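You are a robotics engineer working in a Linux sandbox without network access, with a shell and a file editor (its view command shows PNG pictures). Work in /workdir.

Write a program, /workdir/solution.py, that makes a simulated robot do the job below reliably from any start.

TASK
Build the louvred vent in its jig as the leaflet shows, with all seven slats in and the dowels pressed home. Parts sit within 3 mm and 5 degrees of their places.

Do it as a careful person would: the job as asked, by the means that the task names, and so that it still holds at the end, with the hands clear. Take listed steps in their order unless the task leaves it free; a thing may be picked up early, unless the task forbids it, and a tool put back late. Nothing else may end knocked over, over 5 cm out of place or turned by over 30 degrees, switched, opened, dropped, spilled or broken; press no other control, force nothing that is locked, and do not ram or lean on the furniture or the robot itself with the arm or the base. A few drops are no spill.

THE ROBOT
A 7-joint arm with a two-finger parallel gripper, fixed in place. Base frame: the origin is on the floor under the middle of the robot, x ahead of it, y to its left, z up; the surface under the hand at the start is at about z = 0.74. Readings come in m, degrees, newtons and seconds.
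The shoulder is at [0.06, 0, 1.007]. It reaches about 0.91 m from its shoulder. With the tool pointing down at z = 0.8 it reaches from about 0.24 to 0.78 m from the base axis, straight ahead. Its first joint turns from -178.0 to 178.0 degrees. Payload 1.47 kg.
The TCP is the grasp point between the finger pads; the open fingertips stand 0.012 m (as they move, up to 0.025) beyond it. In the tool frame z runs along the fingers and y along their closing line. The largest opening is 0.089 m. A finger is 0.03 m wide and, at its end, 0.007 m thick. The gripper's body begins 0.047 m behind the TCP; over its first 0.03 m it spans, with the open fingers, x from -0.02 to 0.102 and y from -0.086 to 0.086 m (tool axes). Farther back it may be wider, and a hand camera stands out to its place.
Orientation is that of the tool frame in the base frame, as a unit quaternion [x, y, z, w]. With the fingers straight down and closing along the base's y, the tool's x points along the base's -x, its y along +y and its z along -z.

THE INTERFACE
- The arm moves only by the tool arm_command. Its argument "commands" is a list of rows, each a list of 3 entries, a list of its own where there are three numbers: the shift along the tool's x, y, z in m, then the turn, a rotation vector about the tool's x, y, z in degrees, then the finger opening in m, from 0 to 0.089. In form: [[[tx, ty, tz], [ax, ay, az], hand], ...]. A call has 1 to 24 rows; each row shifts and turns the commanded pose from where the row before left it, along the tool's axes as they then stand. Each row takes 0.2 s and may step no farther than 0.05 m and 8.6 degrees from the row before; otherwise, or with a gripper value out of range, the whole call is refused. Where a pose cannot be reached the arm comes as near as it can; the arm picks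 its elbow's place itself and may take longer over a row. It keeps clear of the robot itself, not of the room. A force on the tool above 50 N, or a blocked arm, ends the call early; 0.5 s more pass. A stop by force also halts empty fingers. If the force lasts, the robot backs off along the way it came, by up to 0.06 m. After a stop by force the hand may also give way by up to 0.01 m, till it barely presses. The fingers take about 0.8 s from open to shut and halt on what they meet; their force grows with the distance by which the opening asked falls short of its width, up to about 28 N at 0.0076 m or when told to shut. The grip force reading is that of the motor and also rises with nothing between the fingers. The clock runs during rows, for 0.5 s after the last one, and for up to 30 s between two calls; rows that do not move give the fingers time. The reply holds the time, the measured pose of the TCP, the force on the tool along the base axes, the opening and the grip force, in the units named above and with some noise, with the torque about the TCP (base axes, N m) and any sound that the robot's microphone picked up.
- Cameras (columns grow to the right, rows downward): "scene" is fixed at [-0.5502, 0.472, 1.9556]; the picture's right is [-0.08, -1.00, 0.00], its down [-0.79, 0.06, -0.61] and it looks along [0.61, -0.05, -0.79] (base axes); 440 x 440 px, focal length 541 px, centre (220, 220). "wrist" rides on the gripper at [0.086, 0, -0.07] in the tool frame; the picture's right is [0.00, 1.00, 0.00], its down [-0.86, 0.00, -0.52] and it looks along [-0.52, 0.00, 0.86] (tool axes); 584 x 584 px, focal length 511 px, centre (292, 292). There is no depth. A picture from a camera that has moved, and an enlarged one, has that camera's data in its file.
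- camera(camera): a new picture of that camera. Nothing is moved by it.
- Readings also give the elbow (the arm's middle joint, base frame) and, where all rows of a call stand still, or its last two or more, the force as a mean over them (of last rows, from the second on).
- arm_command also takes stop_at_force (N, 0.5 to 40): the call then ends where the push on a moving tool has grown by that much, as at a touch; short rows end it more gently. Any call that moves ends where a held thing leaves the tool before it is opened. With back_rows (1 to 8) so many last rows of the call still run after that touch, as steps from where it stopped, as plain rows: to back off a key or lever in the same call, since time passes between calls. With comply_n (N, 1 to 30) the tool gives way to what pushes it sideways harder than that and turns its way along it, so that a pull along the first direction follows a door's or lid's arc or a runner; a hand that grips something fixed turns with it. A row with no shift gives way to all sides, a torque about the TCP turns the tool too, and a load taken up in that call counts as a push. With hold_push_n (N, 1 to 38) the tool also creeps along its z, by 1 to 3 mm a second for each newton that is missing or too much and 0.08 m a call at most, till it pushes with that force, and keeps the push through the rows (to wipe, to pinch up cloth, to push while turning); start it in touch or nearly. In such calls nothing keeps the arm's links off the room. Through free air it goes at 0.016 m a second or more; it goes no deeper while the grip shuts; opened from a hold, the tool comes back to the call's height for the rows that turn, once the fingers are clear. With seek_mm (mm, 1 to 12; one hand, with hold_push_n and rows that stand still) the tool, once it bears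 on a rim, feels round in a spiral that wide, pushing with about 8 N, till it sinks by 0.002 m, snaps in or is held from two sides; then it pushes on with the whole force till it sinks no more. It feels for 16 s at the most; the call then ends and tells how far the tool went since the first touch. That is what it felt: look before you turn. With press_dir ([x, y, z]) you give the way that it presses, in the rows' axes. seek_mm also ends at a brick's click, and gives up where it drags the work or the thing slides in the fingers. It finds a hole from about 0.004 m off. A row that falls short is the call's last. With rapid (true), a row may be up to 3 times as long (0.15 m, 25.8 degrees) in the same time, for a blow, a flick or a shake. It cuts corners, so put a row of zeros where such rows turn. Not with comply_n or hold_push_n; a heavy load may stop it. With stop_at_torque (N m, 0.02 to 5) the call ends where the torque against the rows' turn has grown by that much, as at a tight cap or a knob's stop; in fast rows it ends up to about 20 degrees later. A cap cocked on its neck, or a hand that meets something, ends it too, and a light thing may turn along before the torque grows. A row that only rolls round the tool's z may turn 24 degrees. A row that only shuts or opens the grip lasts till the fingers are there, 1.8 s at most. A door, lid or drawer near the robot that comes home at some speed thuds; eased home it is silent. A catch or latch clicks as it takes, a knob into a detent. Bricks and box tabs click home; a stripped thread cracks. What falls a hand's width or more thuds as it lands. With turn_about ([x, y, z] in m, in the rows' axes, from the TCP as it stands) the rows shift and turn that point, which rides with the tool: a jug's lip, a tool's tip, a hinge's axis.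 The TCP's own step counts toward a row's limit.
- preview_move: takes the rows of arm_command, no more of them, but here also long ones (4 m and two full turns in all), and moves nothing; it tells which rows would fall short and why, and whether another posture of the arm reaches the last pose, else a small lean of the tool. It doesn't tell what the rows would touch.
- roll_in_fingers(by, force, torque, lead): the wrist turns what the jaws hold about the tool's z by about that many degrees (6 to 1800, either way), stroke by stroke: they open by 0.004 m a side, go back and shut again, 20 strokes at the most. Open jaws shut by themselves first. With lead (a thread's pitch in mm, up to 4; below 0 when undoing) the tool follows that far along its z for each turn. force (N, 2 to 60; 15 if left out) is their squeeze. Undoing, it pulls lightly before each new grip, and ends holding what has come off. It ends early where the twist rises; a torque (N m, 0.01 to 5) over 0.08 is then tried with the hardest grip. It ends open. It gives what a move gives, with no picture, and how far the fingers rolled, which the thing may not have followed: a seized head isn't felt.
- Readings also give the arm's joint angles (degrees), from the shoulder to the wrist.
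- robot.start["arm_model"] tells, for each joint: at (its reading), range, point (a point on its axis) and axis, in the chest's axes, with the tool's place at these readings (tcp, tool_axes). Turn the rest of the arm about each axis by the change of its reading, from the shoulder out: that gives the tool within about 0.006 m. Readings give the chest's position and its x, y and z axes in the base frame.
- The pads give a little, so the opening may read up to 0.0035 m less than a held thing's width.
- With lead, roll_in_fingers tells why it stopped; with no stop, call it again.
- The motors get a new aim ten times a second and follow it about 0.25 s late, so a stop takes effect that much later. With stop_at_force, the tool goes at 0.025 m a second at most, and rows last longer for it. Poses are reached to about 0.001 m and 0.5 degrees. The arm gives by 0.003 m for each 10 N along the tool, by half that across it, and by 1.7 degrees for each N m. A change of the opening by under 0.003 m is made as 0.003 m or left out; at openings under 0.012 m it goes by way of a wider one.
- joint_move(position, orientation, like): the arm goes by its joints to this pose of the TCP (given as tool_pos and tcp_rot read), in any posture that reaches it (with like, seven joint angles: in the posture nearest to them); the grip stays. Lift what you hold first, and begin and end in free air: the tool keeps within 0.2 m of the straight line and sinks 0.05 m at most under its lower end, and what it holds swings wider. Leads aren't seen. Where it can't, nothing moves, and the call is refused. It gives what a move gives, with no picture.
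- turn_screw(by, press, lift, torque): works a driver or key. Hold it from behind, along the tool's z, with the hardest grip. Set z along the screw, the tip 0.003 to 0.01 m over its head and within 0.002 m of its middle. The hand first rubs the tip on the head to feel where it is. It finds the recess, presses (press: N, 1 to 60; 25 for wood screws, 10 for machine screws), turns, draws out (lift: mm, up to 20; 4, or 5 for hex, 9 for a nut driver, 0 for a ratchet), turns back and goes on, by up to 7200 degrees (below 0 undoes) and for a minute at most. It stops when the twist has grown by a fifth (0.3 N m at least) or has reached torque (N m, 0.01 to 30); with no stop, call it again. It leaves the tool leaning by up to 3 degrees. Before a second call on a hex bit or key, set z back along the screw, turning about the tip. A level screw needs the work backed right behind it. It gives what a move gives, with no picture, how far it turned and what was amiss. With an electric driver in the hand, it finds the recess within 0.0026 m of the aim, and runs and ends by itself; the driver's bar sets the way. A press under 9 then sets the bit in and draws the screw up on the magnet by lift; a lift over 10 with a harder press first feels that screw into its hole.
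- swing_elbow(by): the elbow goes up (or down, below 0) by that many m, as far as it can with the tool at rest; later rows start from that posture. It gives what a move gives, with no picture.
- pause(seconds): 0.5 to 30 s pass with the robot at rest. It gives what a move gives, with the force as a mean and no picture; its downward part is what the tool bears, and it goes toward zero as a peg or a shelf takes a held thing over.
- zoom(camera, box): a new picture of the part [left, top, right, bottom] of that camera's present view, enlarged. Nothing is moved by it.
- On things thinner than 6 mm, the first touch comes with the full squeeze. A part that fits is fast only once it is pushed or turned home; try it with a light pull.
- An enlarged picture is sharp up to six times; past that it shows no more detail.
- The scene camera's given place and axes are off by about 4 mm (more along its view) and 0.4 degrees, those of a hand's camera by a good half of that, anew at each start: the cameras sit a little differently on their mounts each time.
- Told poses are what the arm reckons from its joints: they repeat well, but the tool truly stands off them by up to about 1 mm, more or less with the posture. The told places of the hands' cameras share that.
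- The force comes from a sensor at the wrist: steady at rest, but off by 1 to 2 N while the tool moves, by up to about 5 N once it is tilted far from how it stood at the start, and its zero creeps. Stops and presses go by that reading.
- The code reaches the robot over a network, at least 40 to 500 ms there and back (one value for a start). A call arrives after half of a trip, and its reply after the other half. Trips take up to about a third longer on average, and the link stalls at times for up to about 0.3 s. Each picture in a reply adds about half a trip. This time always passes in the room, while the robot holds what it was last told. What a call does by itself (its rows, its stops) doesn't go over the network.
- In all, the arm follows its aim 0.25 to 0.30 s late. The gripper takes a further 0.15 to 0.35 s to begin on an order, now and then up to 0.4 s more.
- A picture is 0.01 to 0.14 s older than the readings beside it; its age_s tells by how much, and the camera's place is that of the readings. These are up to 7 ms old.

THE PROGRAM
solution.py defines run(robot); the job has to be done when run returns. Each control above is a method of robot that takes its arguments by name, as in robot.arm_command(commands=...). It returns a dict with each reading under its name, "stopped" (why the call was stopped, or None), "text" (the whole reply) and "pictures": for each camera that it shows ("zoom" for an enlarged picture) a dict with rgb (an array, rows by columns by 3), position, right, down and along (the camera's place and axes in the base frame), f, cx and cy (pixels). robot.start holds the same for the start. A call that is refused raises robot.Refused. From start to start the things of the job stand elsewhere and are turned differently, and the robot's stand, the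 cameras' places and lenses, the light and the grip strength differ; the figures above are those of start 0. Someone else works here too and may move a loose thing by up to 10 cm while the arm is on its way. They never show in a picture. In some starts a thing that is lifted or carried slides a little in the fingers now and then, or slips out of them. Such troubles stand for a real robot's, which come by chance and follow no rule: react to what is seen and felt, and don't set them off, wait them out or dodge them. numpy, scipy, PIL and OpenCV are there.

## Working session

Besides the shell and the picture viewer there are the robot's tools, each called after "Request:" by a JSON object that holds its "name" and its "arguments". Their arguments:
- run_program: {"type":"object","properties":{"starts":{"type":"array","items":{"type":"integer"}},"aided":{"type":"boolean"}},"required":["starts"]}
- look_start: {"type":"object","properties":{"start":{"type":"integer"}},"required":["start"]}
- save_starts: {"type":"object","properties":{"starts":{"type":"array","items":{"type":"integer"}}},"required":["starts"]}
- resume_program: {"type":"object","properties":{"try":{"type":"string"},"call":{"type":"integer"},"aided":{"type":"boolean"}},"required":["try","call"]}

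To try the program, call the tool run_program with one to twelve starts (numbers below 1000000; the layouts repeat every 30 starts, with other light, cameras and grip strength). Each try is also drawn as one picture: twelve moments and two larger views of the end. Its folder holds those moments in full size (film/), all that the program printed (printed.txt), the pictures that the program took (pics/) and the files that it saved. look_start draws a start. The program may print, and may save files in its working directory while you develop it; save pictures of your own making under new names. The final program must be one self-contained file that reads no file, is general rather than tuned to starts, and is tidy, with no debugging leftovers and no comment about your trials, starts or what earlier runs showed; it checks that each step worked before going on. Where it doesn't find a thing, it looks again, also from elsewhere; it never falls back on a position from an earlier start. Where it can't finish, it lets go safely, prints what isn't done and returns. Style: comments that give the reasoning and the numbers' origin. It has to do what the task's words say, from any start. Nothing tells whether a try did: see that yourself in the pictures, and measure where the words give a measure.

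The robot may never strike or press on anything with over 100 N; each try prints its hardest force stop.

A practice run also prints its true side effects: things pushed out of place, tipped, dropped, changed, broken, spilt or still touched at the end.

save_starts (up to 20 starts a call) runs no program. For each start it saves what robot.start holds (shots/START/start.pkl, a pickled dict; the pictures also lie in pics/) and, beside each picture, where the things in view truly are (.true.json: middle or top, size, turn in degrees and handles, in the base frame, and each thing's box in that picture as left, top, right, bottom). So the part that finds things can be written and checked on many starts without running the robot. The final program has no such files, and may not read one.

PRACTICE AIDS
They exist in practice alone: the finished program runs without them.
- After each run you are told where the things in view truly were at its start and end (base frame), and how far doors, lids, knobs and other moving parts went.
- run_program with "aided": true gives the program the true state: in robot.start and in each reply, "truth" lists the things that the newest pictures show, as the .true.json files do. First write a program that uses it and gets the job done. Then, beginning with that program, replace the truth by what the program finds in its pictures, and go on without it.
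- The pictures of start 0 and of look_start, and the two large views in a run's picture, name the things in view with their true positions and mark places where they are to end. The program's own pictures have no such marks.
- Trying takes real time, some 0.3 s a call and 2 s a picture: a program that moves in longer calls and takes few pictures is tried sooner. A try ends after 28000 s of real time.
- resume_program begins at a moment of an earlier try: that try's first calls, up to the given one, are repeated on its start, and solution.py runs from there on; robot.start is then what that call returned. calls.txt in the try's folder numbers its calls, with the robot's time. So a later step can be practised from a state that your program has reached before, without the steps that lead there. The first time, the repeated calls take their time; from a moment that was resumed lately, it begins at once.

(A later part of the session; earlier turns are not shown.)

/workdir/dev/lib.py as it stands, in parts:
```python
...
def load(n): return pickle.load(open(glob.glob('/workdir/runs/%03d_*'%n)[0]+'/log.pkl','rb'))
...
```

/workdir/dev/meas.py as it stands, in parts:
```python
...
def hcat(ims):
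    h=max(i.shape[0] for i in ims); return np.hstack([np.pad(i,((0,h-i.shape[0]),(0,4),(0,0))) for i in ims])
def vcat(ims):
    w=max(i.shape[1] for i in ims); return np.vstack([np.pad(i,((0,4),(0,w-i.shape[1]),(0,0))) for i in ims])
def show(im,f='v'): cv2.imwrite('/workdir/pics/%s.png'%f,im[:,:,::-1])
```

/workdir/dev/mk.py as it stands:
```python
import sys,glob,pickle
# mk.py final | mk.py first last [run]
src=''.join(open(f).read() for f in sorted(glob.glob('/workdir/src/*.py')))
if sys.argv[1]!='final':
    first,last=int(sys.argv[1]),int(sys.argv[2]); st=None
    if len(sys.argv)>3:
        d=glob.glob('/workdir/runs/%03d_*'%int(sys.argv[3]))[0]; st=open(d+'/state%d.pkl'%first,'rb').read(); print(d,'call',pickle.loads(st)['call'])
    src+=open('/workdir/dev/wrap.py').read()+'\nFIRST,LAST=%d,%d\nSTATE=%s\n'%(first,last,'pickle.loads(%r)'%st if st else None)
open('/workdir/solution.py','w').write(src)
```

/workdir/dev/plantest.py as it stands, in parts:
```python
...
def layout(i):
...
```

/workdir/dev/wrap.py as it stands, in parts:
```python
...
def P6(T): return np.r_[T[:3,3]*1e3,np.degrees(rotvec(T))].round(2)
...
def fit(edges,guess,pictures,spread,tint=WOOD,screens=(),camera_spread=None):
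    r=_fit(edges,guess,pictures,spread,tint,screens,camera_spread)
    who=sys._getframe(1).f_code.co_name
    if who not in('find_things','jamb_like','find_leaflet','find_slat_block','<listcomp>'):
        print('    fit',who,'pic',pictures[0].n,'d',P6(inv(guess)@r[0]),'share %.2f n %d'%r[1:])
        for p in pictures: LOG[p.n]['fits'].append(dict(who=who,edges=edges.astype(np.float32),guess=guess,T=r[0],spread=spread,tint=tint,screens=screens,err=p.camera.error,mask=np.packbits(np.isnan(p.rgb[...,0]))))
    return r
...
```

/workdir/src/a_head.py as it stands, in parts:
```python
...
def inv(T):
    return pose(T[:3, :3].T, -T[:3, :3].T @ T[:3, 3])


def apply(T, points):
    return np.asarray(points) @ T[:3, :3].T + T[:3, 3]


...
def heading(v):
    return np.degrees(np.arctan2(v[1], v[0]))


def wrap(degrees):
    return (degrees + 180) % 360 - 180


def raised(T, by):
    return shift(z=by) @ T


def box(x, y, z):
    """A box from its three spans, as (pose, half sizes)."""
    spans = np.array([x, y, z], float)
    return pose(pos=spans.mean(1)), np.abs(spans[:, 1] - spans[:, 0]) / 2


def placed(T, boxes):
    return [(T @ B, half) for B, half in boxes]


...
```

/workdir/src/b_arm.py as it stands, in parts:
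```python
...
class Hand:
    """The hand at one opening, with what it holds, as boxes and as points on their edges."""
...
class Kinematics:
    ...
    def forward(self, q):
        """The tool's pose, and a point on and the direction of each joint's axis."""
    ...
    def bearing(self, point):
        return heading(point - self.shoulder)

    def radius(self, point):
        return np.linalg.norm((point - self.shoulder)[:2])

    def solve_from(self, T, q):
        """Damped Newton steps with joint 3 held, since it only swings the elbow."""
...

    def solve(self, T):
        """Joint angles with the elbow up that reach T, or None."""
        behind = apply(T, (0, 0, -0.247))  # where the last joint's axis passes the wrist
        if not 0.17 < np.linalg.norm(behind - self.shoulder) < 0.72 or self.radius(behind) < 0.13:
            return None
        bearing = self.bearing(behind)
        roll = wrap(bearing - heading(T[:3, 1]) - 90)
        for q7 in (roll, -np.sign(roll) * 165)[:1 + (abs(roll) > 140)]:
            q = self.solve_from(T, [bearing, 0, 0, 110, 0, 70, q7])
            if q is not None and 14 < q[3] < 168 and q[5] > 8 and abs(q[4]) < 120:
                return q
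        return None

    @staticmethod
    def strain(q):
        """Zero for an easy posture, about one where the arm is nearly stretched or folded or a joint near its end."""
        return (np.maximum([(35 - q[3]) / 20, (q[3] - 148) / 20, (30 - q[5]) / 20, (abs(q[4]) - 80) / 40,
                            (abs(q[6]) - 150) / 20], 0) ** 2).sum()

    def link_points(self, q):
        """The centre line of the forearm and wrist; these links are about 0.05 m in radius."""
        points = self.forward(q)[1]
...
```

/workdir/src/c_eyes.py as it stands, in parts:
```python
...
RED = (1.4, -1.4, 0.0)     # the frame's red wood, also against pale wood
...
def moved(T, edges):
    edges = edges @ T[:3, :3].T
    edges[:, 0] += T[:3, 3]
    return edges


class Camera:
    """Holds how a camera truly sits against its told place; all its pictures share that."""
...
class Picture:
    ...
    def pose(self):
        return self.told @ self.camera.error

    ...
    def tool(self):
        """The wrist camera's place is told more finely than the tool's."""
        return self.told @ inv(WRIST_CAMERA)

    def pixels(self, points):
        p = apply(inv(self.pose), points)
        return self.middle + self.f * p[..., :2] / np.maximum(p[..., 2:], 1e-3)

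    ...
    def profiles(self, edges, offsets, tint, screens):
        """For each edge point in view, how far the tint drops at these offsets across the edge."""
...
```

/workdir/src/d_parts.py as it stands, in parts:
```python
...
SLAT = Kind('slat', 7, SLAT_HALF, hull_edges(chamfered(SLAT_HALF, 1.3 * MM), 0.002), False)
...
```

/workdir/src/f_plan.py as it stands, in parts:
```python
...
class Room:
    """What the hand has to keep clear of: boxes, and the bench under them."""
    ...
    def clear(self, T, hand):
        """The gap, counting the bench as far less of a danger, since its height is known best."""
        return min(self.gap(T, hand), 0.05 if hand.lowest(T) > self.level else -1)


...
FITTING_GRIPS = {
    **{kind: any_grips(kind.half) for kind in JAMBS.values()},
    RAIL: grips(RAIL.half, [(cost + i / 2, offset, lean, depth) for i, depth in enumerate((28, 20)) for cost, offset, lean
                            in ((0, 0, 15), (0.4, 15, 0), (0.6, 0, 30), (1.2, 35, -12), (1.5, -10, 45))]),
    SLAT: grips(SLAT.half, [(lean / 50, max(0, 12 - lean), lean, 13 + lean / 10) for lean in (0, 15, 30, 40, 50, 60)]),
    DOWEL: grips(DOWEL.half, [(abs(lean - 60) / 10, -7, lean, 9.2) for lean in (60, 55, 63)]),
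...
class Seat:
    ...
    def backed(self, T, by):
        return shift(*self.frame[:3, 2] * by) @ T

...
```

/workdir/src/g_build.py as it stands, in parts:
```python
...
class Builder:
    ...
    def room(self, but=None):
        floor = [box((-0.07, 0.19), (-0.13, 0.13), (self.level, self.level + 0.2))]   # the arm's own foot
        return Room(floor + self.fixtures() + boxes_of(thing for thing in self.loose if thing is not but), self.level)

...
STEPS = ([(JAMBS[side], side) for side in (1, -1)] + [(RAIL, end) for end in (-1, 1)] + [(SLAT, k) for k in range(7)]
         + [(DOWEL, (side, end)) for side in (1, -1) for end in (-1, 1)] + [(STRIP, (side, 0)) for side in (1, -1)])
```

```bash
cd /workdir; cat > /tmp/c.py <<'E'
import sys; sys.argv=['']; __name__='x'
exec(open('/workdir/dev/plantest.py').read())
for i in (12,0):
  b=layout(i); K=b.kinematics
  for n,(kind,place) in enumerate(STEPS[:11]):
    seat=b.seat(kind,place); thing=[t for t in b.loose if t.kind is kind][0]
    if kind is SLAT and place in(0,2,4,6):
        for g in FITTING_GRIPS[SLAT][::2]:
            s=''
            for lie in seat.lies:
                T=seat.frame@lie@g.tool; Tl=seat.backed(T,seat.least); H=raised(seat.backed(T,seat.travel),.04)
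                beh=apply(Tl,(0,0,-.247)); q=K.solve_from(Tl,[K.bearing(beh),0,0,110,0,70,wrap(K.bearing(beh)-heading(Tl[:3,1])-90)])
                s+=' | r%.2f %s hover %s gap %s'%(K.radius(beh),None if q is None else q.round().astype(int),q is not None and K.solve_from(H,q) is not None,[round(b.room().clear(seat.backed(T,x),Hand(.013))*1e3,1) for x in(.041,.035,.029)])
            print(i,place,round(np.degrees(np.arccos(-g.tool[2,2]))),s.replace('np.float64',''))
    b.loose.remove(thing); thing.pose=seat.frame@seat.lies[0]; b.built[seat.name]=thing
E
python /tmp/c.py
```

```text
12 0 0  | r0.07 None hover False gap [(-38.8), (-36.5), (-32.8)] | r0.06 None hover False gap [(-38.8), (-36.5), (-32.8)]
12 0 15  | r0.08 None hover False gap [(-39.7), (-39.5), (-36.5)] | r0.11 None hover False gap [(-39.7), (-39.5), (-36.5)]
12 0 30  | r0.13 None hover False gap [(-39.1), (-36.2), (-37.4)] | r0.17 None hover False gap [(-39.1), (-36.2), (-37.0)]
12 0 40  | r0.17 None hover False gap [(-40.8), (-40.8), (-40.9)] | r0.21 None hover False gap [(-33.6), (-33.1), (-31.8)]
12 0 50  | r0.22 None hover False gap [(-32.6), (-31.1), (-27.6)] | r0.25 None hover False gap [(-15.6), (-15.4), (-12.7)]
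12 0 60  | r0.25 None hover False gap [(-12.7), (-9.0), (-6.9)] | r0.29 None hover False gap [(-6.1), (-1.9), (-5.2)]
12 2 0  | r0.12 None hover False gap [(-5.4), (-5.4), (-5.4)] | r0.12 None hover False gap [(-5.4), (-5.4), (-5.4)]
12 2 15  | r0.13 None hover False gap [(-5.4), (-5.4), (-5.4)] | r0.15 None hover False gap [(-5.4), (-5.4), (-5.4)]
12 2 30  | r0.18 None hover False gap [(-5.4), (-5.4), (-5.4)] | r0.20 None hover False gap [(-5.4), (-5.4), (-5.4)]
12 2 40  | r0.22 None hover False gap [(-5.4), (-5.4), (-5.4)] | r0.24 None hover False gap [(-3.1), (-0.9), (1.2)]
12 2 50  | r0.26 None hover False gap [(2.3), (-1.5), (-3.0)] | r0.28 None hover False gap [(2.3), (-1.5), (-3.0)]
12 2 60  | r0.30 None hover False gap [(-3.8), (-6.1), (-9.5)] | r0.32 None hover False gap [(-3.8), (-6.1), (-9.5)]
12 4 0  | r0.18 None hover False gap [(7.6), (4.9), (1.8)] | r0.18 None hover False gap [(7.6), (4.9), (1.8)]
12 4 15  | r0.19 None hover False gap [(6.6), (4.9), (2.1)] | r0.20 None hover False gap [(6.6), (4.9), (2.1)]
12 4 30  | r0.23 None hover False gap [(5.7), (4.9), (1.8)] | r0.25 None hover False gap [(5.7), (4.9), (1.8)]
12 4 40  | r0.26 None hover False gap [(5.3), (4.9), (1.2)] | r0.29 None hover False gap [(5.3), (4.9), (1.2)]
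12 4 50  | r0.30 None hover False gap [(5.0), (2.5), (-1.1)] | r0.33 None hover False gap [(5.0), (2.5), (-1.1)]
12 4 60  | r0.34 None hover False gap [(-3.8), (-6.1), (-9.5)] | r0.37 None hover False gap [(-3.8), (-6.1), (-9.5)]
12 6 0  | r0.25 [ 10   8   0 168  11 -41 -91] hover True gap [(7.6), (4.9), (1.8)] | r0.24 [  3   8   0 169   3 -42  90] hover True gap [(7.6), (4.9), (1.8)]
12 6 15  | r0.25 None hover False gap [(6.6), (4.9), (2.1)] | r0.26 None hover False gap [(6.6), (4.9), (2.1)]
12 6 30  | r0.29 None hover False gap [(5.7), (4.9), (1.8)] | r0.30 None hover False gap [(5.7), (4.9), (1.8)]
12 6 40  | r0.32 None hover False gap [(5.3), (4.9), (1.2)] | r0.34 None hover False gap [(5.3), (4.9), (1.2)]
12 6 50  | r0.35 None hover False gap [(5.0), (2.1), (-0.2)] | r0.38 None hover False gap [(5.0), (2.1), (-0.2)]
12 6 60  | r0.39 None hover False gap [(-3.8), (-6.1), (-9.5)] | r0.42 None hover False gap [(-3.8), (-6.1), (-9.5)]
0 0 0  | r0.15 [  55  -22    0  168 -149   13   66] hover True gap [(-7.3), (-7.9), (-8.8)] | r0.15 None hover False gap [(-18.6), (-18.6), (-18.6)]
0 0 15  | r0.15 None hover False gap [(-25.1), (-28.0), (-28.0)] | r0.19 None hover False gap [(5.7), (1.5), (-2.8)]
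0 0 30  | r0.18 None hover False gap [(-16.2), (-14.0), (-11.6)] | r0.24 None hover False gap [(4.7), (0.4), (-3.8)]
0 0 40  | r0.21 None hover False gap [(4.0), (-0.3), (-4.5)] | r0.28 None hover False gap [(4.0), (-0.3), (-4.5)]
0 0 50  | r0.25 None hover False gap [(3.3), (-1.0), (-5.2)] | r0.32 None hover False gap [(3.3), (-1.0), (-5.2)]
0 0 60  | r0.29 None hover False gap [(2.6), (-1.6), (-5.2)] | r0.36 None hover False gap [(2.6), (-1.6), (-5.2)]
0 2 0  | r0.21 [ 68   5   0 174  23 -44 -91] hover True gap [(7.6), (4.9), (1.8)] | r0.21 [ 60   5   0 175  15 -45  90] hover False gap [(7.6), (4.9), (1.8)]
0 2 15  | r0.21 None hover False gap [(6.6), (4.9), (2.1)] | r0.24 None hover False gap [(6.6), (4.9), (2.1)]
0 2 30  | r0.24 None hover False gap [(5.7), (4.9), (1.8)] | r0.29 None hover False gap [(5.7), (4.9), (1.8)]
0 2 40  | r0.27 None hover False gap [(5.3), (4.9), (1.2)] | r0.33 None hover False gap [(5.3), (4.9), (1.2)]
0 2 50  | r0.30 None hover False gap [(2.3), (-1.5), (-3.0)] | r0.36 None hover False gap [(2.3), (-1.5), (-3.0)]
0 2 60  | r0.34 None hover False gap [(-3.8), (-6.1), (-9.5)] | r0.40 None hover False gap [(-3.8), (-6.1), (-9.5)]
0 4 0  | r0.27 [ 63  11   0 163  20 -39 -93] hover True gap [(7.6), (4.9), (1.8)] | r0.27 [ 56  10   0 164  12 -39  88] hover True gap [(7.6), (4.9), (1.8)]
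0 4 15  | r0.27 None hover False gap [(6.6), (4.9), (2.1)] | r0.29 None hover False gap [(6.6), (4.9), (2.1)]
0 4 30  | r0.30 None hover False gap [(5.7), (4.9), (1.8)] | r0.34 None hover False gap [(5.7), (4.9), (1.8)]
0 4 40  | r0.33 None hover False gap [(5.3), (4.9), (1.2)] | r0.37 None hover False gap [(5.3), (4.9), (1.2)]
0 4 50  | r0.36 None hover False gap [(5.0), (2.5), (-1.1)] | r0.41 None hover False gap [(5.0), (2.5), (-1.1)]
0 4 60  | r0.40 None hover False gap [(-3.8), (-6.1), (-9.5)] | r0.45 None hover False gap [(-3.8), (-6.1), (-9.5)]
0 6 0  | r0.33 [ 59  17   0 151  19 -33 -95] hover True gap [(7.6), (4.9), (1.8)] | r0.33 [ 54  16   0 152  11 -34  87] hover True gap [(7.6), (4.9), (1.8)]
0 6 15  | r0.33 None hover False gap [(6.6), (4.9), (2.1)] | r0.35 None hover False gap [(6.6), (4.9), (2.1)]
0 6 30  | r0.36 None hover False gap [(5.7), (4.9), (1.8)] | r0.39 None hover False gap [(5.7), (4.9), (1.8)]
0 6 40  | r0.38 None hover False gap [(5.3), (4.9), (1.2)] | r0.43 None hover False gap [(5.3), (4.9), (1.2)]
0 6 50  | r0.42 None hover False gap [(5.0), (2.1), (-0.2)] | r0.46 None hover False gap [(5.0), (2.1), (-0.2)]
0 6 60  | r0.45 None hover False gap [(-3.8), (-6.1), (-9.5)] | r0.50 None hover False gap [(-3.8), (-6.1), (-9.5)]
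```

```bash
cd /workdir; cat > /tmp/c.py <<'E'
import sys; sys.argv=['']; __name__='x'
exec(open('/workdir/dev/plantest.py').read())
b=layout(12); K=b.kinematics
T,P,A=K.forward(np.zeros(7)); print(T.round(3)); print(P.round(4),A.round(2))
rng=np.random.default_rng(0)
for n,(kind,place) in enumerate(STEPS[:11]):
    seat=b.seat(kind,place); thing=[t for t in b.loose if t.kind is kind][0]
    if kind is SLAT and place in(0,2,4):
        for g in FITTING_GRIPS[SLAT][::2]:
                lie=seat.lies[1]
                T=seat.frame@lie@g.tool; Tl=seat.backed(T,seat.least); beh=apply(Tl,(0,0,-.247)); S=set()
                for q3 in(0,40,-40):
                  for k in range(8):
                    q=K.solve_from(Tl,[K.bearing(beh)-q3,0,q3,140,rng.uniform(-150,150),rng.uniform(-80,90),rng.uniform(-150,150)])
                    if q is not None: S.add(tuple((q/2).round().astype(int)*2))
                print(place,round(np.degrees(np.arccos(-g.tool[2,2]))),[list(map(int,s)) for s in sorted(S,key=lambda s:abs(s[2]))][:5])
    b.loose.remove(thing); thing.pose=seat.frame@seat.lies[0]; b.built[seat.name]=thing
E
python /tmp/c.py
```

```text
[[-1.    -0.     0.    -0.041]
 [ 0.    -1.     0.    -0.   ]
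 [ 0.     0.     1.     1.889]
 [ 0.     0.     0.     1.   ]]
[[ 0.0599 -0.0001  1.007 ]
 [ 0.0599 -0.0001  1.007 ]
 [ 0.06   -0.0001  1.3   ]
 [ 0.1125 -0.0001  1.3   ]
 [ 0.0351 -0.      1.6425]
 [ 0.0351 -0.      1.6425]
 [-0.0409 -0.0001  1.7394]] [[ 0.  0.  1.]
 [ 0.  1.  0.]
 [ 0. -0.  1.]
 [ 0.  1. -0.]
 [ 0.  0.  1.]
 [ 0.  1. -0.]
 [ 0.  0.  1.]]
0 0 []
0 15 []
0 30 [[78, 16, 0, 170, 112, -50, 70], [120, 22, -40, 168, 124, -38, 58], [34, 22, 40, 172, 104, -62, 76]]
0 40 [[54, -20, 0, 174, -62, 66, -150], [72, 26, 0, 160, 120, -54, 62], [28, 32, 40, 162, 108, -74, 74], [92, -24, -40, 174, -70, 80, -144], [112, 34, -40, 156, 138, -40, 40]]
0 50 [[68, 34, 0, 150, 126, -62, 56], [56, -6, 0, 166, -58, 72, -146], [18, -8, 40, 166, -54, 70, -148], [24, 44, 40, 152, 112, -84, 72], [106, 44, -40, 144, 150, -46, 28]]
0 60 [[56, 6, 0, 156, -52, 80, -144], [64, 42, 0, 140, 130, -68, 50], [100, 54, -40, 134, 158, -52, 18], [98, 8, -40, 158, -48, 74, -148]]
2 0 [[22, -34, -40, 174, -154, 12, -140], [-18, -32, 40, 174, 162, 10, -46]]
2 15 [[-26, -36, 40, 174, -126, 6, -122]]
2 30 [[60, 18, 0, 164, 96, -52, 66], [32, -22, 0, 174, -86, 48, -154], [16, 24, 40, 166, 90, -68, 68], [102, 24, -40, 164, 106, -36, 62], [-8, -30, 40, 176, -76, 32, -156]]
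2 40 [[58, 26, 0, 154, 108, -58, 58], [40, -10, 0, 168, -76, 60, -150], [0, -14, 40, 168, -70, 52, -154], [14, 34, 40, 156, 96, -78, 64], [80, -14, -40, 166, -80, 68, -148]]
2 50 [[56, 36, 0, 142, 116, -64, 50], [46, 0, 0, 158, -68, 70, -148], [86, 0, -40, 158, -66, 70, -148], [94, 46, -40, 138, 140, -44, 26], [14, 46, 40, 146, 102, -88, 62]]
2 60 [[54, 44, 0, 132, 122, -72, 46], [8, 16, 40, 150, -64, 86, -144], [88, 14, -40, 150, -54, 70, -152], [90, 56, -40, 128, 150, -52, 18]]
4 0 [[34, -18, -40, 162, -162, 14, -118], [-32, -16, 40, 160, 168, 12, -66]]
4 15 [[8, -16, 0, 166, -122, 24, -140], [36, 8, 0, 172, 58, -46, 76], [46, -22, -40, 168, -118, 34, -150], [78, 10, -40, 172, 54, -42, 82], [-4, 12, 40, 170, 60, -54, 70]]
4 30 [[24, -10, 0, 164, -94, 44, -152], [46, 20, 0, 156, 88, -52, 60], [4, 28, 40, 156, 82, -70, 58], [88, 28, -40, 156, 96, -36, 58], [4, 28, 40, 156, 82, -68, 58]]
4 40 [[32, -2, 0, 158, -82, 56, -152], [48, 30, 0, 146, 100, -58, 50], [48, 30, 0, 146, 100, -58, 52], [-8, -2, 40, 158, -82, 56, -152], [72, -2, -40, 158, -84, 58, -152]]
4 50 [[46, 38, 0, 134, 110, -66, 44], [84, 50, -40, 130, 136, -44, 22], [-4, 10, 40, 150, -76, 72, -150], [84, 48, -40, 130, 136, -44, 22], [76, 10, -40, 150, -70, 62, -154]]
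4 60 [[46, 48, 0, 122, 116, -74, 38], [40, 16, 0, 142, -66, 78, -152], [80, 58, -40, 118, 146, -54, 14], [80, 22, -40, 142, -58, 66, -158], [0, 22, 40, 140, -74, 88, -148]]
```

```bash
cd /workdir; python - <<'E'
p='/workdir/src/b_arm.py'; s=open(p).read()
a=s.index("    def solve(self, T):"); b=s.index("    @staticmethod")
s=s[:a]+'''    def solve(self, T):
        """Joint angles that reach T with the elbow up and the wrist bent inward, or None."""
        behind = apply(T, (0, 0, -0.247))  # where the last joint's axis passes the wrist
        span = np.linalg.norm(behind - self.shoulder)
        if not 0.17 < span < 0.72 or self.radius(behind) < 0.13:
            return None
        arm = [self.bearing(behind), np.interp(span, (0.2, 0.45, 0.7), (-30, 5, 65)), 0,
               np.interp(span, (0.2, 0.45, 0.7), (170, 125, 30))]
        wrist = self.forward(np.r_[arm, 0, 0, 0])[0][:3, :3].T @ T[:3, :3]
        q5, q6, q7 = heading(-wrist[:, 2]), np.degrees(np.arccos(wrist[2, 2])), -heading(wrist[2])
        for roll in (q7, -np.sign(q7) * 165)[:1 + (abs(q7) > 150)]:
            q = self.solve_from(T, np.clip(arm + [q5, q6, roll], self.low, self.high))
            if q is not None and 14 < q[3] < 175 and q[5] > 12 and abs(q[4]) < 120:
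                return q
        return None

'''+s[b:]
s=s.replace("(q[3] - 148) / 20","(q[3] - 155) / 15").replace("(abs(q[6]) - 150) / 20","(abs(q[6]) - 155) / 15")
open(p,'w').write(s)
p='/workdir/src/g_build.py'; s=open(p).read()
s=s.replace("floor = [box((-0.07, 0.19), (-0.13, 0.13), (self.level, self.level + 0.2))]   # the arm's own foot","foot = placed(pose(pos=self.kinematics.shoulder), [box((-0.06, 0.06), (-0.06, 0.06), (-0.27, -0.1))])")
s=s.replace("Room(floor +","Room(foot +")
open(p,'w').write(s)
E
python dev/plantest.py 'range(20)'
```

```text
0  j0/0 j0/0 r15/0 r15/0 s40/0(20) s30/0(29) s30/0(29) s30/0(29) s30/0(29) s30/0(29) s30/0(29) o55/7(11) o55/7(11) o-- t0/40 t0/65 4
1  j0/0 j0/0 r15/0 r15/0 s15/0(22) s15/0(29) s15/0(29) s15/0(29) s15/0(29) s15/0(29) s15/0(29) o60/7(11) o-- o-- t15/22 t-- 3
2  j0/0 j0/0 r15/0 r15/0 s50/0(18) s50/0(28) s40/0(28) s30/0(29) s30/0(29) s30/0(29) s30/0(29) o60/7(11) t0/40 t0/40 3
3  j0/0 j0/0 r15/0 r15/0 s40/0(20) s30/0(29) s30/0(29) s30/0(29) s30/0(29) s30/0(29) s30/0(29) o55/7(11) o-- o-- t0/40 t-- 3
4  j0/0 j0/0 r15/0 r15/0 s40/0(20) s30/0(29) s30/0(29) s30/0(29) s30/0(29) s30/0(29) s30/0(29) o55/7(11) o55/7(11) o-- t0/40 t15/22 4
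5  j0/0 j0/0 r15/0 r15/0 s15/0(22) s15/0(29) s15/0(29) s15/0(29) s15/0(29) s15/0(29) s15/0(29) o-- o-- o-- t15/22 t15/22 3
6  j0/0 j0/0 r15/0 r15/0 s30/0(20) s30/0(29) s30/0(29) s30/0(29) s30/0(29) s30/0(29) s15/0(29) o55/7(11) o60/7(11) o55/7(11) t0/40 t0/40 4
7  j0/0 j0/0 r15/0 r15/0 s50/0(18) s50/0(28) s40/0(28) s40/0(28) s30/0(29) s30/0(29) s30/0(29) t0/40 t0/40 3
8  j0/0 j0/0 r15/0 r15/0 s30/0(20) s30/0(29) s30/0(29) s30/0(29) s15/0(29) s30/0(29) s30/0(29) o60/7(11) o60/7(11) o55/7(11) t0/40 t15/22 4
9  j0/0 j0/0 r15/0 r15/0 s0/12(23) s15/0(29) s15/0(29) s15/0(29) s15/0(29) s15/0(29) s15/0(29) o60/7(11) o-- o-- t15/22 t-- 3
10  j0/0 j0/0 r30/0 r15/0 s50/0(18) s50/0(28) s40/0(28) s30/0(29) s30/0(29) s30/0(29) s30/0(29) o60/7(11) o-- o-- t0/40 t0/40 3
11  j0/0 j0/0 r15/0 r15/0 s0/12(23) s0/12(29) s0/12(29) s15/0(29) s15/0(29) s15/0(29) s15/0(29) o55/7(11) o60/7(9) o60/7(11) t30/8 t-- 3
12  j0/0 j0/0 r15/0 r15/0 s50/0(18) s50/0(28) s40/0(28) s40/0(28) s30/0(29) s30/0(29) s30/0(29) o60/7(11) o60/7(11) o-- t0/40 t0/40 4
13  j0/0 j0/0 r15/0 r0/15 s15/0(22) s30/0(29) s30/0(29) s30/0(29) s30/0(29) s15/0(29) s15/0(29) o60/7(11) o-- o-- t15/22 t-- 4
14  j0/0 j0/0 r12/35 r-- s15/0(22) s15/0(29) s15/0(29) s15/0(29) s15/0(29) s15/0(29) s15/0(29) o60/7(11) o-- t0/40 t0/90 3
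15  j0/0 j0/0 r15/0 r15/0 s0/12(23) s0/12(29) s0/12(29) s15/0(29) s15/0(29) s15/0(29) s15/0(29) o60/7(11) o55/7(6) o-- t15/22 t-- 3
16  j0/0 j0/0 r15/0 r15/0 s30/0(20) s30/0(29) s30/0(29) s30/0(29) s30/0(29) s30/0(29) s15/0(29) o60/7(11) o60/7(11) o-- t0/40 t0/40 4
17  j0/0 j0/0 r15/0 r15/0 s30/0(20) s30/0(29) s15/0(29) s15/0(29) s15/0(29) s15/0(29) s15/0(29) o60/7(11) o60/7(11) o-- t15/22 t0/90 4
18  j0/0 j0/0 r15/0 r15/0 s40/0(20) s30/0(29) s30/0(29) s30/0(29) s30/0(29) s30/0(29) s30/0(29) o55/7(11) o55/7(11) o-- t0/40 t0/40 4
19  j0/0 j0/0 r15/0 r15/0 s15/0(22) s15/0(29) s15/0(29) s15/0(29) s15/0(29) s15/0(29) s15/0(29) o55/7(11) o-- o-- t15/22 t-- 3
```

```bash
cd /workdir; python dev/mk.py 0 6
```

```text
(no output)
```

Request:
{"name": "run_program", "arguments": {"starts": [12]}}

```text
start 12: the program ran to its end; ended at 236 s after 107 calls; force stops 0; side effects: louvre slat7 is still touched; picture: runs/009_start12/film.png
truly, at the start (base frame, m): jamb middle [0.407, 0.156, 0.763], turned 177.0 degrees; end rail middle [0.305, -0.228, 0.763], turned 8.0 degrees; cover strip middle [0.564, 0.335, 0.747], turned 179.0 degrees; jamb middle [0.453, 0.256, 0.763], turned -178.0 degrees; end rail middle [0.354, -0.194, 0.763], turned -1.0 degrees; cover strip middle [0.576, 0.44, 0.747], turned -4.0 degrees; slat middle [0.603, -0.215, 0.773], turned -87.0 degrees; slat middle [0.572, -0.219, 0.773], turned -87.0 degrees; slat middle [0.541, -0.216, 0.773], turned -87.0 degrees; slat middle [0.51, -0.22, 0.773], turned -87.0 degrees; slat middle [0.48, -0.223, 0.773], turned -87.0 degrees; slat middle [0.448, -0.221, 0.773], turned -87.0 degrees; slat middle [0.418, -0.224, 0.773], turned -87.0 degrees; dowel middle [0.363, -0.416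, 0.745], turned -141.0 degrees; dowel middle [0.26, -0.259, 0.745], turned 166.0 degrees; dowel middle [0.581, -0.421, 0.745], turned 13.0 degrees
truly, at the end (base frame, m): jamb middle [0.451, 0.091, 0.775], turned 180.0 degrees; end rail middle [0.319, 0.01, 0.775], turned 0.0 degrees; cover strip middle [0.564, 0.335, 0.747], turned 179.0 degrees; jamb middle [0.45, -0.073, 0.775], turned 180.0 degrees; end rail middle [0.581, 0.009, 0.775], turned 0.0 degrees; cover strip middle [0.576, 0.44, 0.747], turned -4.0 degrees; slat middle [0.603, -0.215, 0.773], turned -87.0 degrees; slat middle [0.572, -0.219, 0.773], turned -87.0 degrees; slat middle [0.541, -0.216, 0.773], turned -87.0 degrees; slat middle [0.51, -0.22, 0.773], turned -87.0 degrees; slat middle [0.48, -0.223, 0.773], turned -87.0 degrees; slat middle [0.448, -0.221, 0.773], turned -87.0 degrees; slat middle [0.305, 0.012, 0.829], turned 89.0 degrees; dowel middle [0.363, -0.416, 0.745], turned -141.0 degrees; dowel middle [0.581, -0.421, 0.745], turned 13.0 degrees; slat block middle [0.51, -0.22, 0.752], turned -87.0 degrees
 call 77 t 164.3 real 175
    at [ 354.5 -195.   860.6   88.4] q [ -39   -6   -1  142   14   55 -138] off [ 1.14  0.42 -0.13]
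    fit pick pic 23 d [ 0.33  0.69  0.    0.    0.   -0.08] share 0.81 n 159
    call 81 t 175.2 F [-0.4, -0.2, -0.5] M [0.04, -0.05, -0.01] w 0.028 
  picked end rail grip [ -1.35   0.    23.41 178.46   0.    23.49] cost 0.0 w 0.0179
    at [580.9   7.8 858.4  89.9] q [ -21   19   18  114   12   50 -102] off [ 0.67  0.48 -0.18]
    fit see_hold pic 24 d [-0.03 -0.21 -0.03  0.01  0.   -0.04] share 0.57 n 39
    fit see_frame pic 24 d [ 0.08  0.26  0.    0.    0.   -0.01] share 0.29 n 29
    call 87 t 189.8 F [-1.0, -0.4, 1.9] M [0.11, -0.03, 0.01] w 0.0179 
  inserted, left 0.0
    at [450.3  71.8 971.9  89.7] q [  7 -15   0 132   7  62 -86] off [-0.53 -0.16  0.08]
    at [449.6 -51.8 971.9 -90.3] q [ -5 -15   0 132  -7  63  89] off [-0.3   0.51  0.91]
    fit measure_frame pic 26 d [ 0.63 -0.36 -0.2   0.    0.    0.09] share 0.73 n 358
    fit measure_frame pic 26 d [-0.15 -0.57 -0.16  0.    0.    0.05] share 0.92 n 454
    fit measure_frame pic 26 d [-0.33 -0.18 -0.    0.    0.   -0.26] share 0.70 n 208
    fit measure_frame pic 26 d [-0.41 -0.08  0.03  0.    0.   -0.26] share 0.73 n 219
  frame [('left jamb', array([ 0.4, 81.3, 23. , -0.1])), ('right jamb', array([  0.1, -82.3,  23. ,  -0.1]))]
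STEP 4 slat 0 call 97 t 207.9 real 221
    at [ 417.7 -232.4  882.3   92.2] q [ -41   28  -10  100   32   96 -153] off [0.46 0.42 0.76]
    fit pick pic 28 d [-0.2  -0.27  0.    0.    0.    0.51] share 0.70 n 89
    call 102 t 223.7 F [0.1, -0.5, 0.6] M [-0.03, 0.02, -0.01] w 0.0168 
  picked slat grip [ -8.62   0.    35.12 163.14   0.    76.07] cost 1.0 w 0.0067
    at [ 280.7   18.8  852.7 -130.8] q [  21  -18   40  170  -46   68 -156] off [-0.81 -0.1  -0.31]
    fit see_hold pic 29 d [ 0.04 -0.16  0.03  0.   -0.02 -0.03] share 0.46 n 25
    fit see_hold pic 29 d [-0.   -0.16  0.07  0.   -0.06 -0.03] share 0.46 n 25
Traceback (most recent call last):
  File "solution.py", line 1325, in run
    b.build_in(kind,place)
    ~~~~~~~~~~^^^^^^^^^^^^
  File "solution.py", line 1243, in build_in
    left = self.insert(seat, lie)
  File "solution.py", line 1295, in g
    r=f(self,*a,**k)
  File "solution.py", line 1181, in insert
    self.see_hold(picture)
    ~~~~~~~~~~~~~^^^^^^^^^
  File "solution.py", line 1153, in see_hold
    raise Trouble(f'the {kind.name} is not seen in the fingers')
<run_path>.Trouble: the slat is not seen in the fingers
```

```bash
cd /workdir; cat > dev/ov.py <<'E'
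# ov.py run 'pic list' cols [k] [crop]
exec(open('/workdir/dev/lib.py').read())
def getpic(e,f=None):
    cam=Camera(); p=Picture(e['data'],cam)
    if f is not None:
        cam.error=f['err']; p.rgb[np.unpackbits(f['mask'])[:p.rgb[...,0].size].reshape(p.rgb.shape[:2])>0]=np.nan
    return p
def draw(e,k=1,crop=None):
    im=cv2.resize(e['data']['rgb'],None,fx=k,fy=k,interpolation=cv2.INTER_CUBIC)
    last={}
    for f in e['fits']: last[(f['who'],tuple(np.round(f['guess'][:3,3],2)))]=f
    for f in last.values():
        p=getpic(e,f); pt,ac,px,dr=p.profiles(moved(f['T'],f['edges'].astype(float)),np.linspace(-.001,.001,11),f['tint'],f['screens'])
        for (u,v),d in zip((p.pixels(pt)+.5)*k-.5,dr): cv2.circle(im,(int(round(u)),int(round(v))),0 if k<1.4 else 1,(0,255,255) if d[3:8].max()>16 else (255,0,255),-1)
    if crop: im=im[int(crop[1]*k):int(crop[3]*k),int(crop[0]*k):int(crop[2]*k)]
    return np.ascontiguousarray(im)
if __name__=='__main__' and len(sys.argv)>3:
    L=load(int(sys.argv[1])); idx=eval(sys.argv[2]); c=int(sys.argv[3]); k=float(sys.argv[4]) if len(sys.argv)>4 else 1; crop=eval(sys.argv[5]) if len(sys.argv)>5 else None
    ims=[draw(L[i],k,crop) for i in idx]; show(vcat([hcat(ims[i:i+c]) for i in range(0,len(ims),c)]))
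E
head -c 6000 runs/009_start12/printed.txt | cut -c1-170 | grep -v "^    at" | head -40; python dev/ov.py 9 '[13,21,24,25,28,29]' 3 0.9
```

```text
    fit calibrate pic 9 d [-3.12  1.53 -2.04  0.    0.    0.71] share 0.53 n 616
    fit calibrate pic 9 d [ 0.05  0.43  0.97  0.    0.   -0.01] share 0.88 n 280
    fit calibrate pic 9 d [-0.01  0.01  0.18  0.    0.   -0.  ] share 0.88 n 278
    fit calibrate pic 9 d [-0.01 -0.    0.1   0.    0.   -0.  ] share 0.88 n 278
JIG [449.9  10.  751.2  -0.3] cam [-1.31  2.52 -2.77 -0.14 -0.02  0.05]
STOCK [('cover strip', 564, 335, 746, 179), ('cover strip', 577, 440, 746, 176), ('left jamb', 408, 156, 762, -4), ('end rail', 355, -194, 762, 88), ('end rail', 305, -22
STEP 0 left jamb 1 call 28 t 52.8 real 60
    fit pick pic 12 d [-0.29 -0.66  0.    0.    0.   -0.09] share 0.88 n 192
    call 32 t 69.7 F [-0.4, 0.1, -0.1] M [0.0, -0.06, -0.01] w 0.0336 
  picked left jamb grip [  0.     0.    19.94 180.     0.     0.  ] cost 0.0 w 0.0241
    fit see_hold pic 13 d [-0.14 -0.26  0.18  0.01 -0.11 -0.05] share 0.67 n 34
    call 38 t 80.8 F [-0.3, -0.1, -0.9] M [0.0, 0.07, 0.02] w 0.0241 stopped in row 10: the force on the tool changed by as much as was ask
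  inserted, left 4.1
STEP 1 right jamb -1 call 41 t 84.5 real 89
    fit pick pic 15 d [-0.17 -0.78  0.    0.    0.   -0.18] share 0.76 n 166
    call 46 t 94.9 F [-0.1, 0.0, -0.4] M [0.01, -0.02, 0.01] w 0.0344 
  picked right jamb grip [  0.     0.    19.94 180.     0.     0.  ] cost 0.0 w 0.0241
    fit see_hold pic 16 d [ 0.04 -0.22 -0.04  0.01  0.01 -0.05] share 0.55 n 29
    call 52 t 107.8 F [0.0, 0.0, 1.8] M [-0.02, 0.15, 0.03] w 0.0241 
  inserted, left -0.0
    fit measure_frame pic 18 d [-0.26 -0.35 -0.13  0.    0.   -0.17] share 0.75 n 368
    fit measure_frame pic 18 d [ 0.23  0.3  -0.2   0.    0.   -0.13] share 0.92 n 449
  frame [('left jamb', array([-0.3, 81.6, 23. , -0.2])), ('right jamb', array([  0.2, -81.7,  23. ,  -0.1]))]
STEP 2 end rail -1 call 62 t 127.8 real 137
    fit pick pic 20 d [-0.88 -0.31  0.    0.    0.    0.33] share 0.79 n 155
    call 68 t 146.3 F [-0.2, 0.0, -0.4] M [0.02, -0.03, -0.02] w 0.0277 
  picked end rail grip [ -1.35   0.    23.41 178.46   0.    23.49] cost 0.0 w 0.0179
    fit see_hold pic 21 d [-0.   -0.25  0.    0.01 -0.01 -0.04] share 0.52 n 36
    fit see_frame pic 21 d [ 0.   -0.58 -0.04  0.    0.   -0.01] share 0.94 n 95
    call 74 t 160.2 F [-1.2, -0.1, 3.2] M [0.03, 0.04, 0.02] w 0.0179 
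  inserted, left 0.3
STEP 3 end rail 1 call 77 t 164.3 real 175
    fit pick pic 23 d [ 0.33  0.69  0.    0.    0.   -0.08] share 0.81 n 159
    call 81 t 175.2 F [-0.4, -0.2, -0.5] M [0.04, -0.05, -0.01] w 0.028 
  picked end rail grip [ -1.35   0.    23.41 178.46   0.    23.49] cost 0.0 w 0.0179
    fit see_hold pic 24 d [-0.03 -0.21 -0.03  0.01  0.   -0.04] share 0.57 n 39
    fit see_frame pic 24 d [ 0.08  0.26  0.    0.    0.   -0.01] share 0.29 n 29
    call 87 t 189.8 F [-1.0, -0.4, 1.9] M [0.11, -0.03, 0.01] w 0.0179 
  inserted, left 0.0
    fit measure_frame pic 26 d [ 0.63 -0.36 -0.2   0.    0.    0.09] share 0.73 n 358
```

View /workdir/pics/v.png

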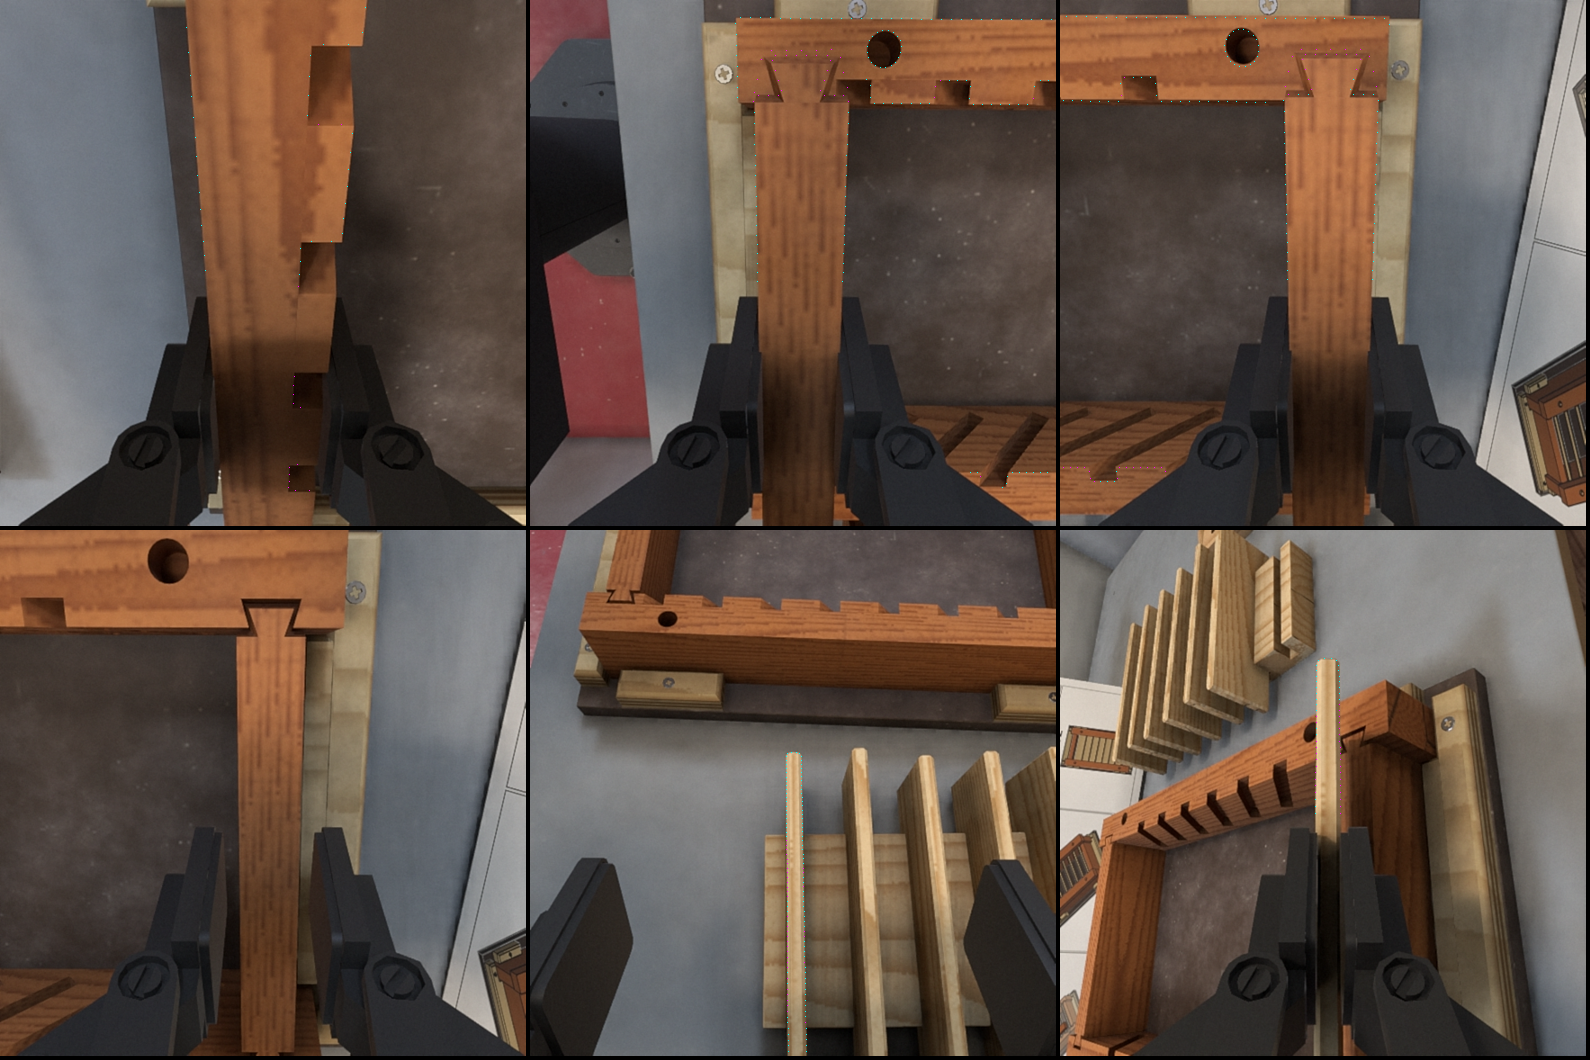

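```bash
cd /workdir; cat > /tmp/c.py <<'E'
import sys; sys.argv=['']
exec(open('/workdir/dev/ov.py').read())
L=load(9)
for i in(21,24):
  f=L[i]['fits'][-1]; p=getpic(L[i],f); print(L[i]['data'].keys(),L[i]['data'].get('age_s'))
  for sp in([.0007,.0007,.0003,0,0,.15],[.0015,.0015,.001,0,0,.2],[.002,.002,.002,0,0,.3]):
    T,q,n=fit(f['edges'].astype(float),f['guess'],[p],sp,RED); print(i,P6(inv(f['guess'])@T),q,n)
show(hcat([draw(L[24],2.5,(100,0,420,200)),draw(L[21],2.5,(170,0,490,200))]))
E
python /tmp/c.py; grep -n "" runs/009_start12/calls.txt | sed -n 82,90p | cut -c1-150
```

```text
dict_keys(['position', 'right', 'down', 'along', 'f', 'cx', 'cy', 'age_s', 'rgb']) 0.032
21 [ 0.   -0.58 -0.04  0.    0.   -0.01] 0.9405940594059405 95
21 [ 0.03 -0.59 -0.18  0.    0.   -0.  ] 0.9405940594059405 95
21 [ 0.03 -0.59 -0.25  0.    0.   -0.  ] 0.9405940594059405 95
dict_keys(['position', 'right', 'down', 'along', 'f', 'cx', 'cy', 'age_s', 'rgb']) 0.036
24 [ 0.08  0.26  0.    0.    0.   -0.01] 0.2871287128712871 29
24 [0.35 0.86 0.09 0.   0.   0.01] 0.8316831683168316 84
24 [0.41 0.86 0.18 0.   0.   0.03] 0.8316831683168316 84
82:82 177.1 s arm_command
83:83 178.7 s arm_command
84:84 182.5 s arm_command
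85:85 182.9 s camera
86:86 184.6 s arm_command
87:87 189.8 s arm_command
88:88 191.8 s arm_command
89:89 193.5 s arm_command
90:90 193.9 s camera
```

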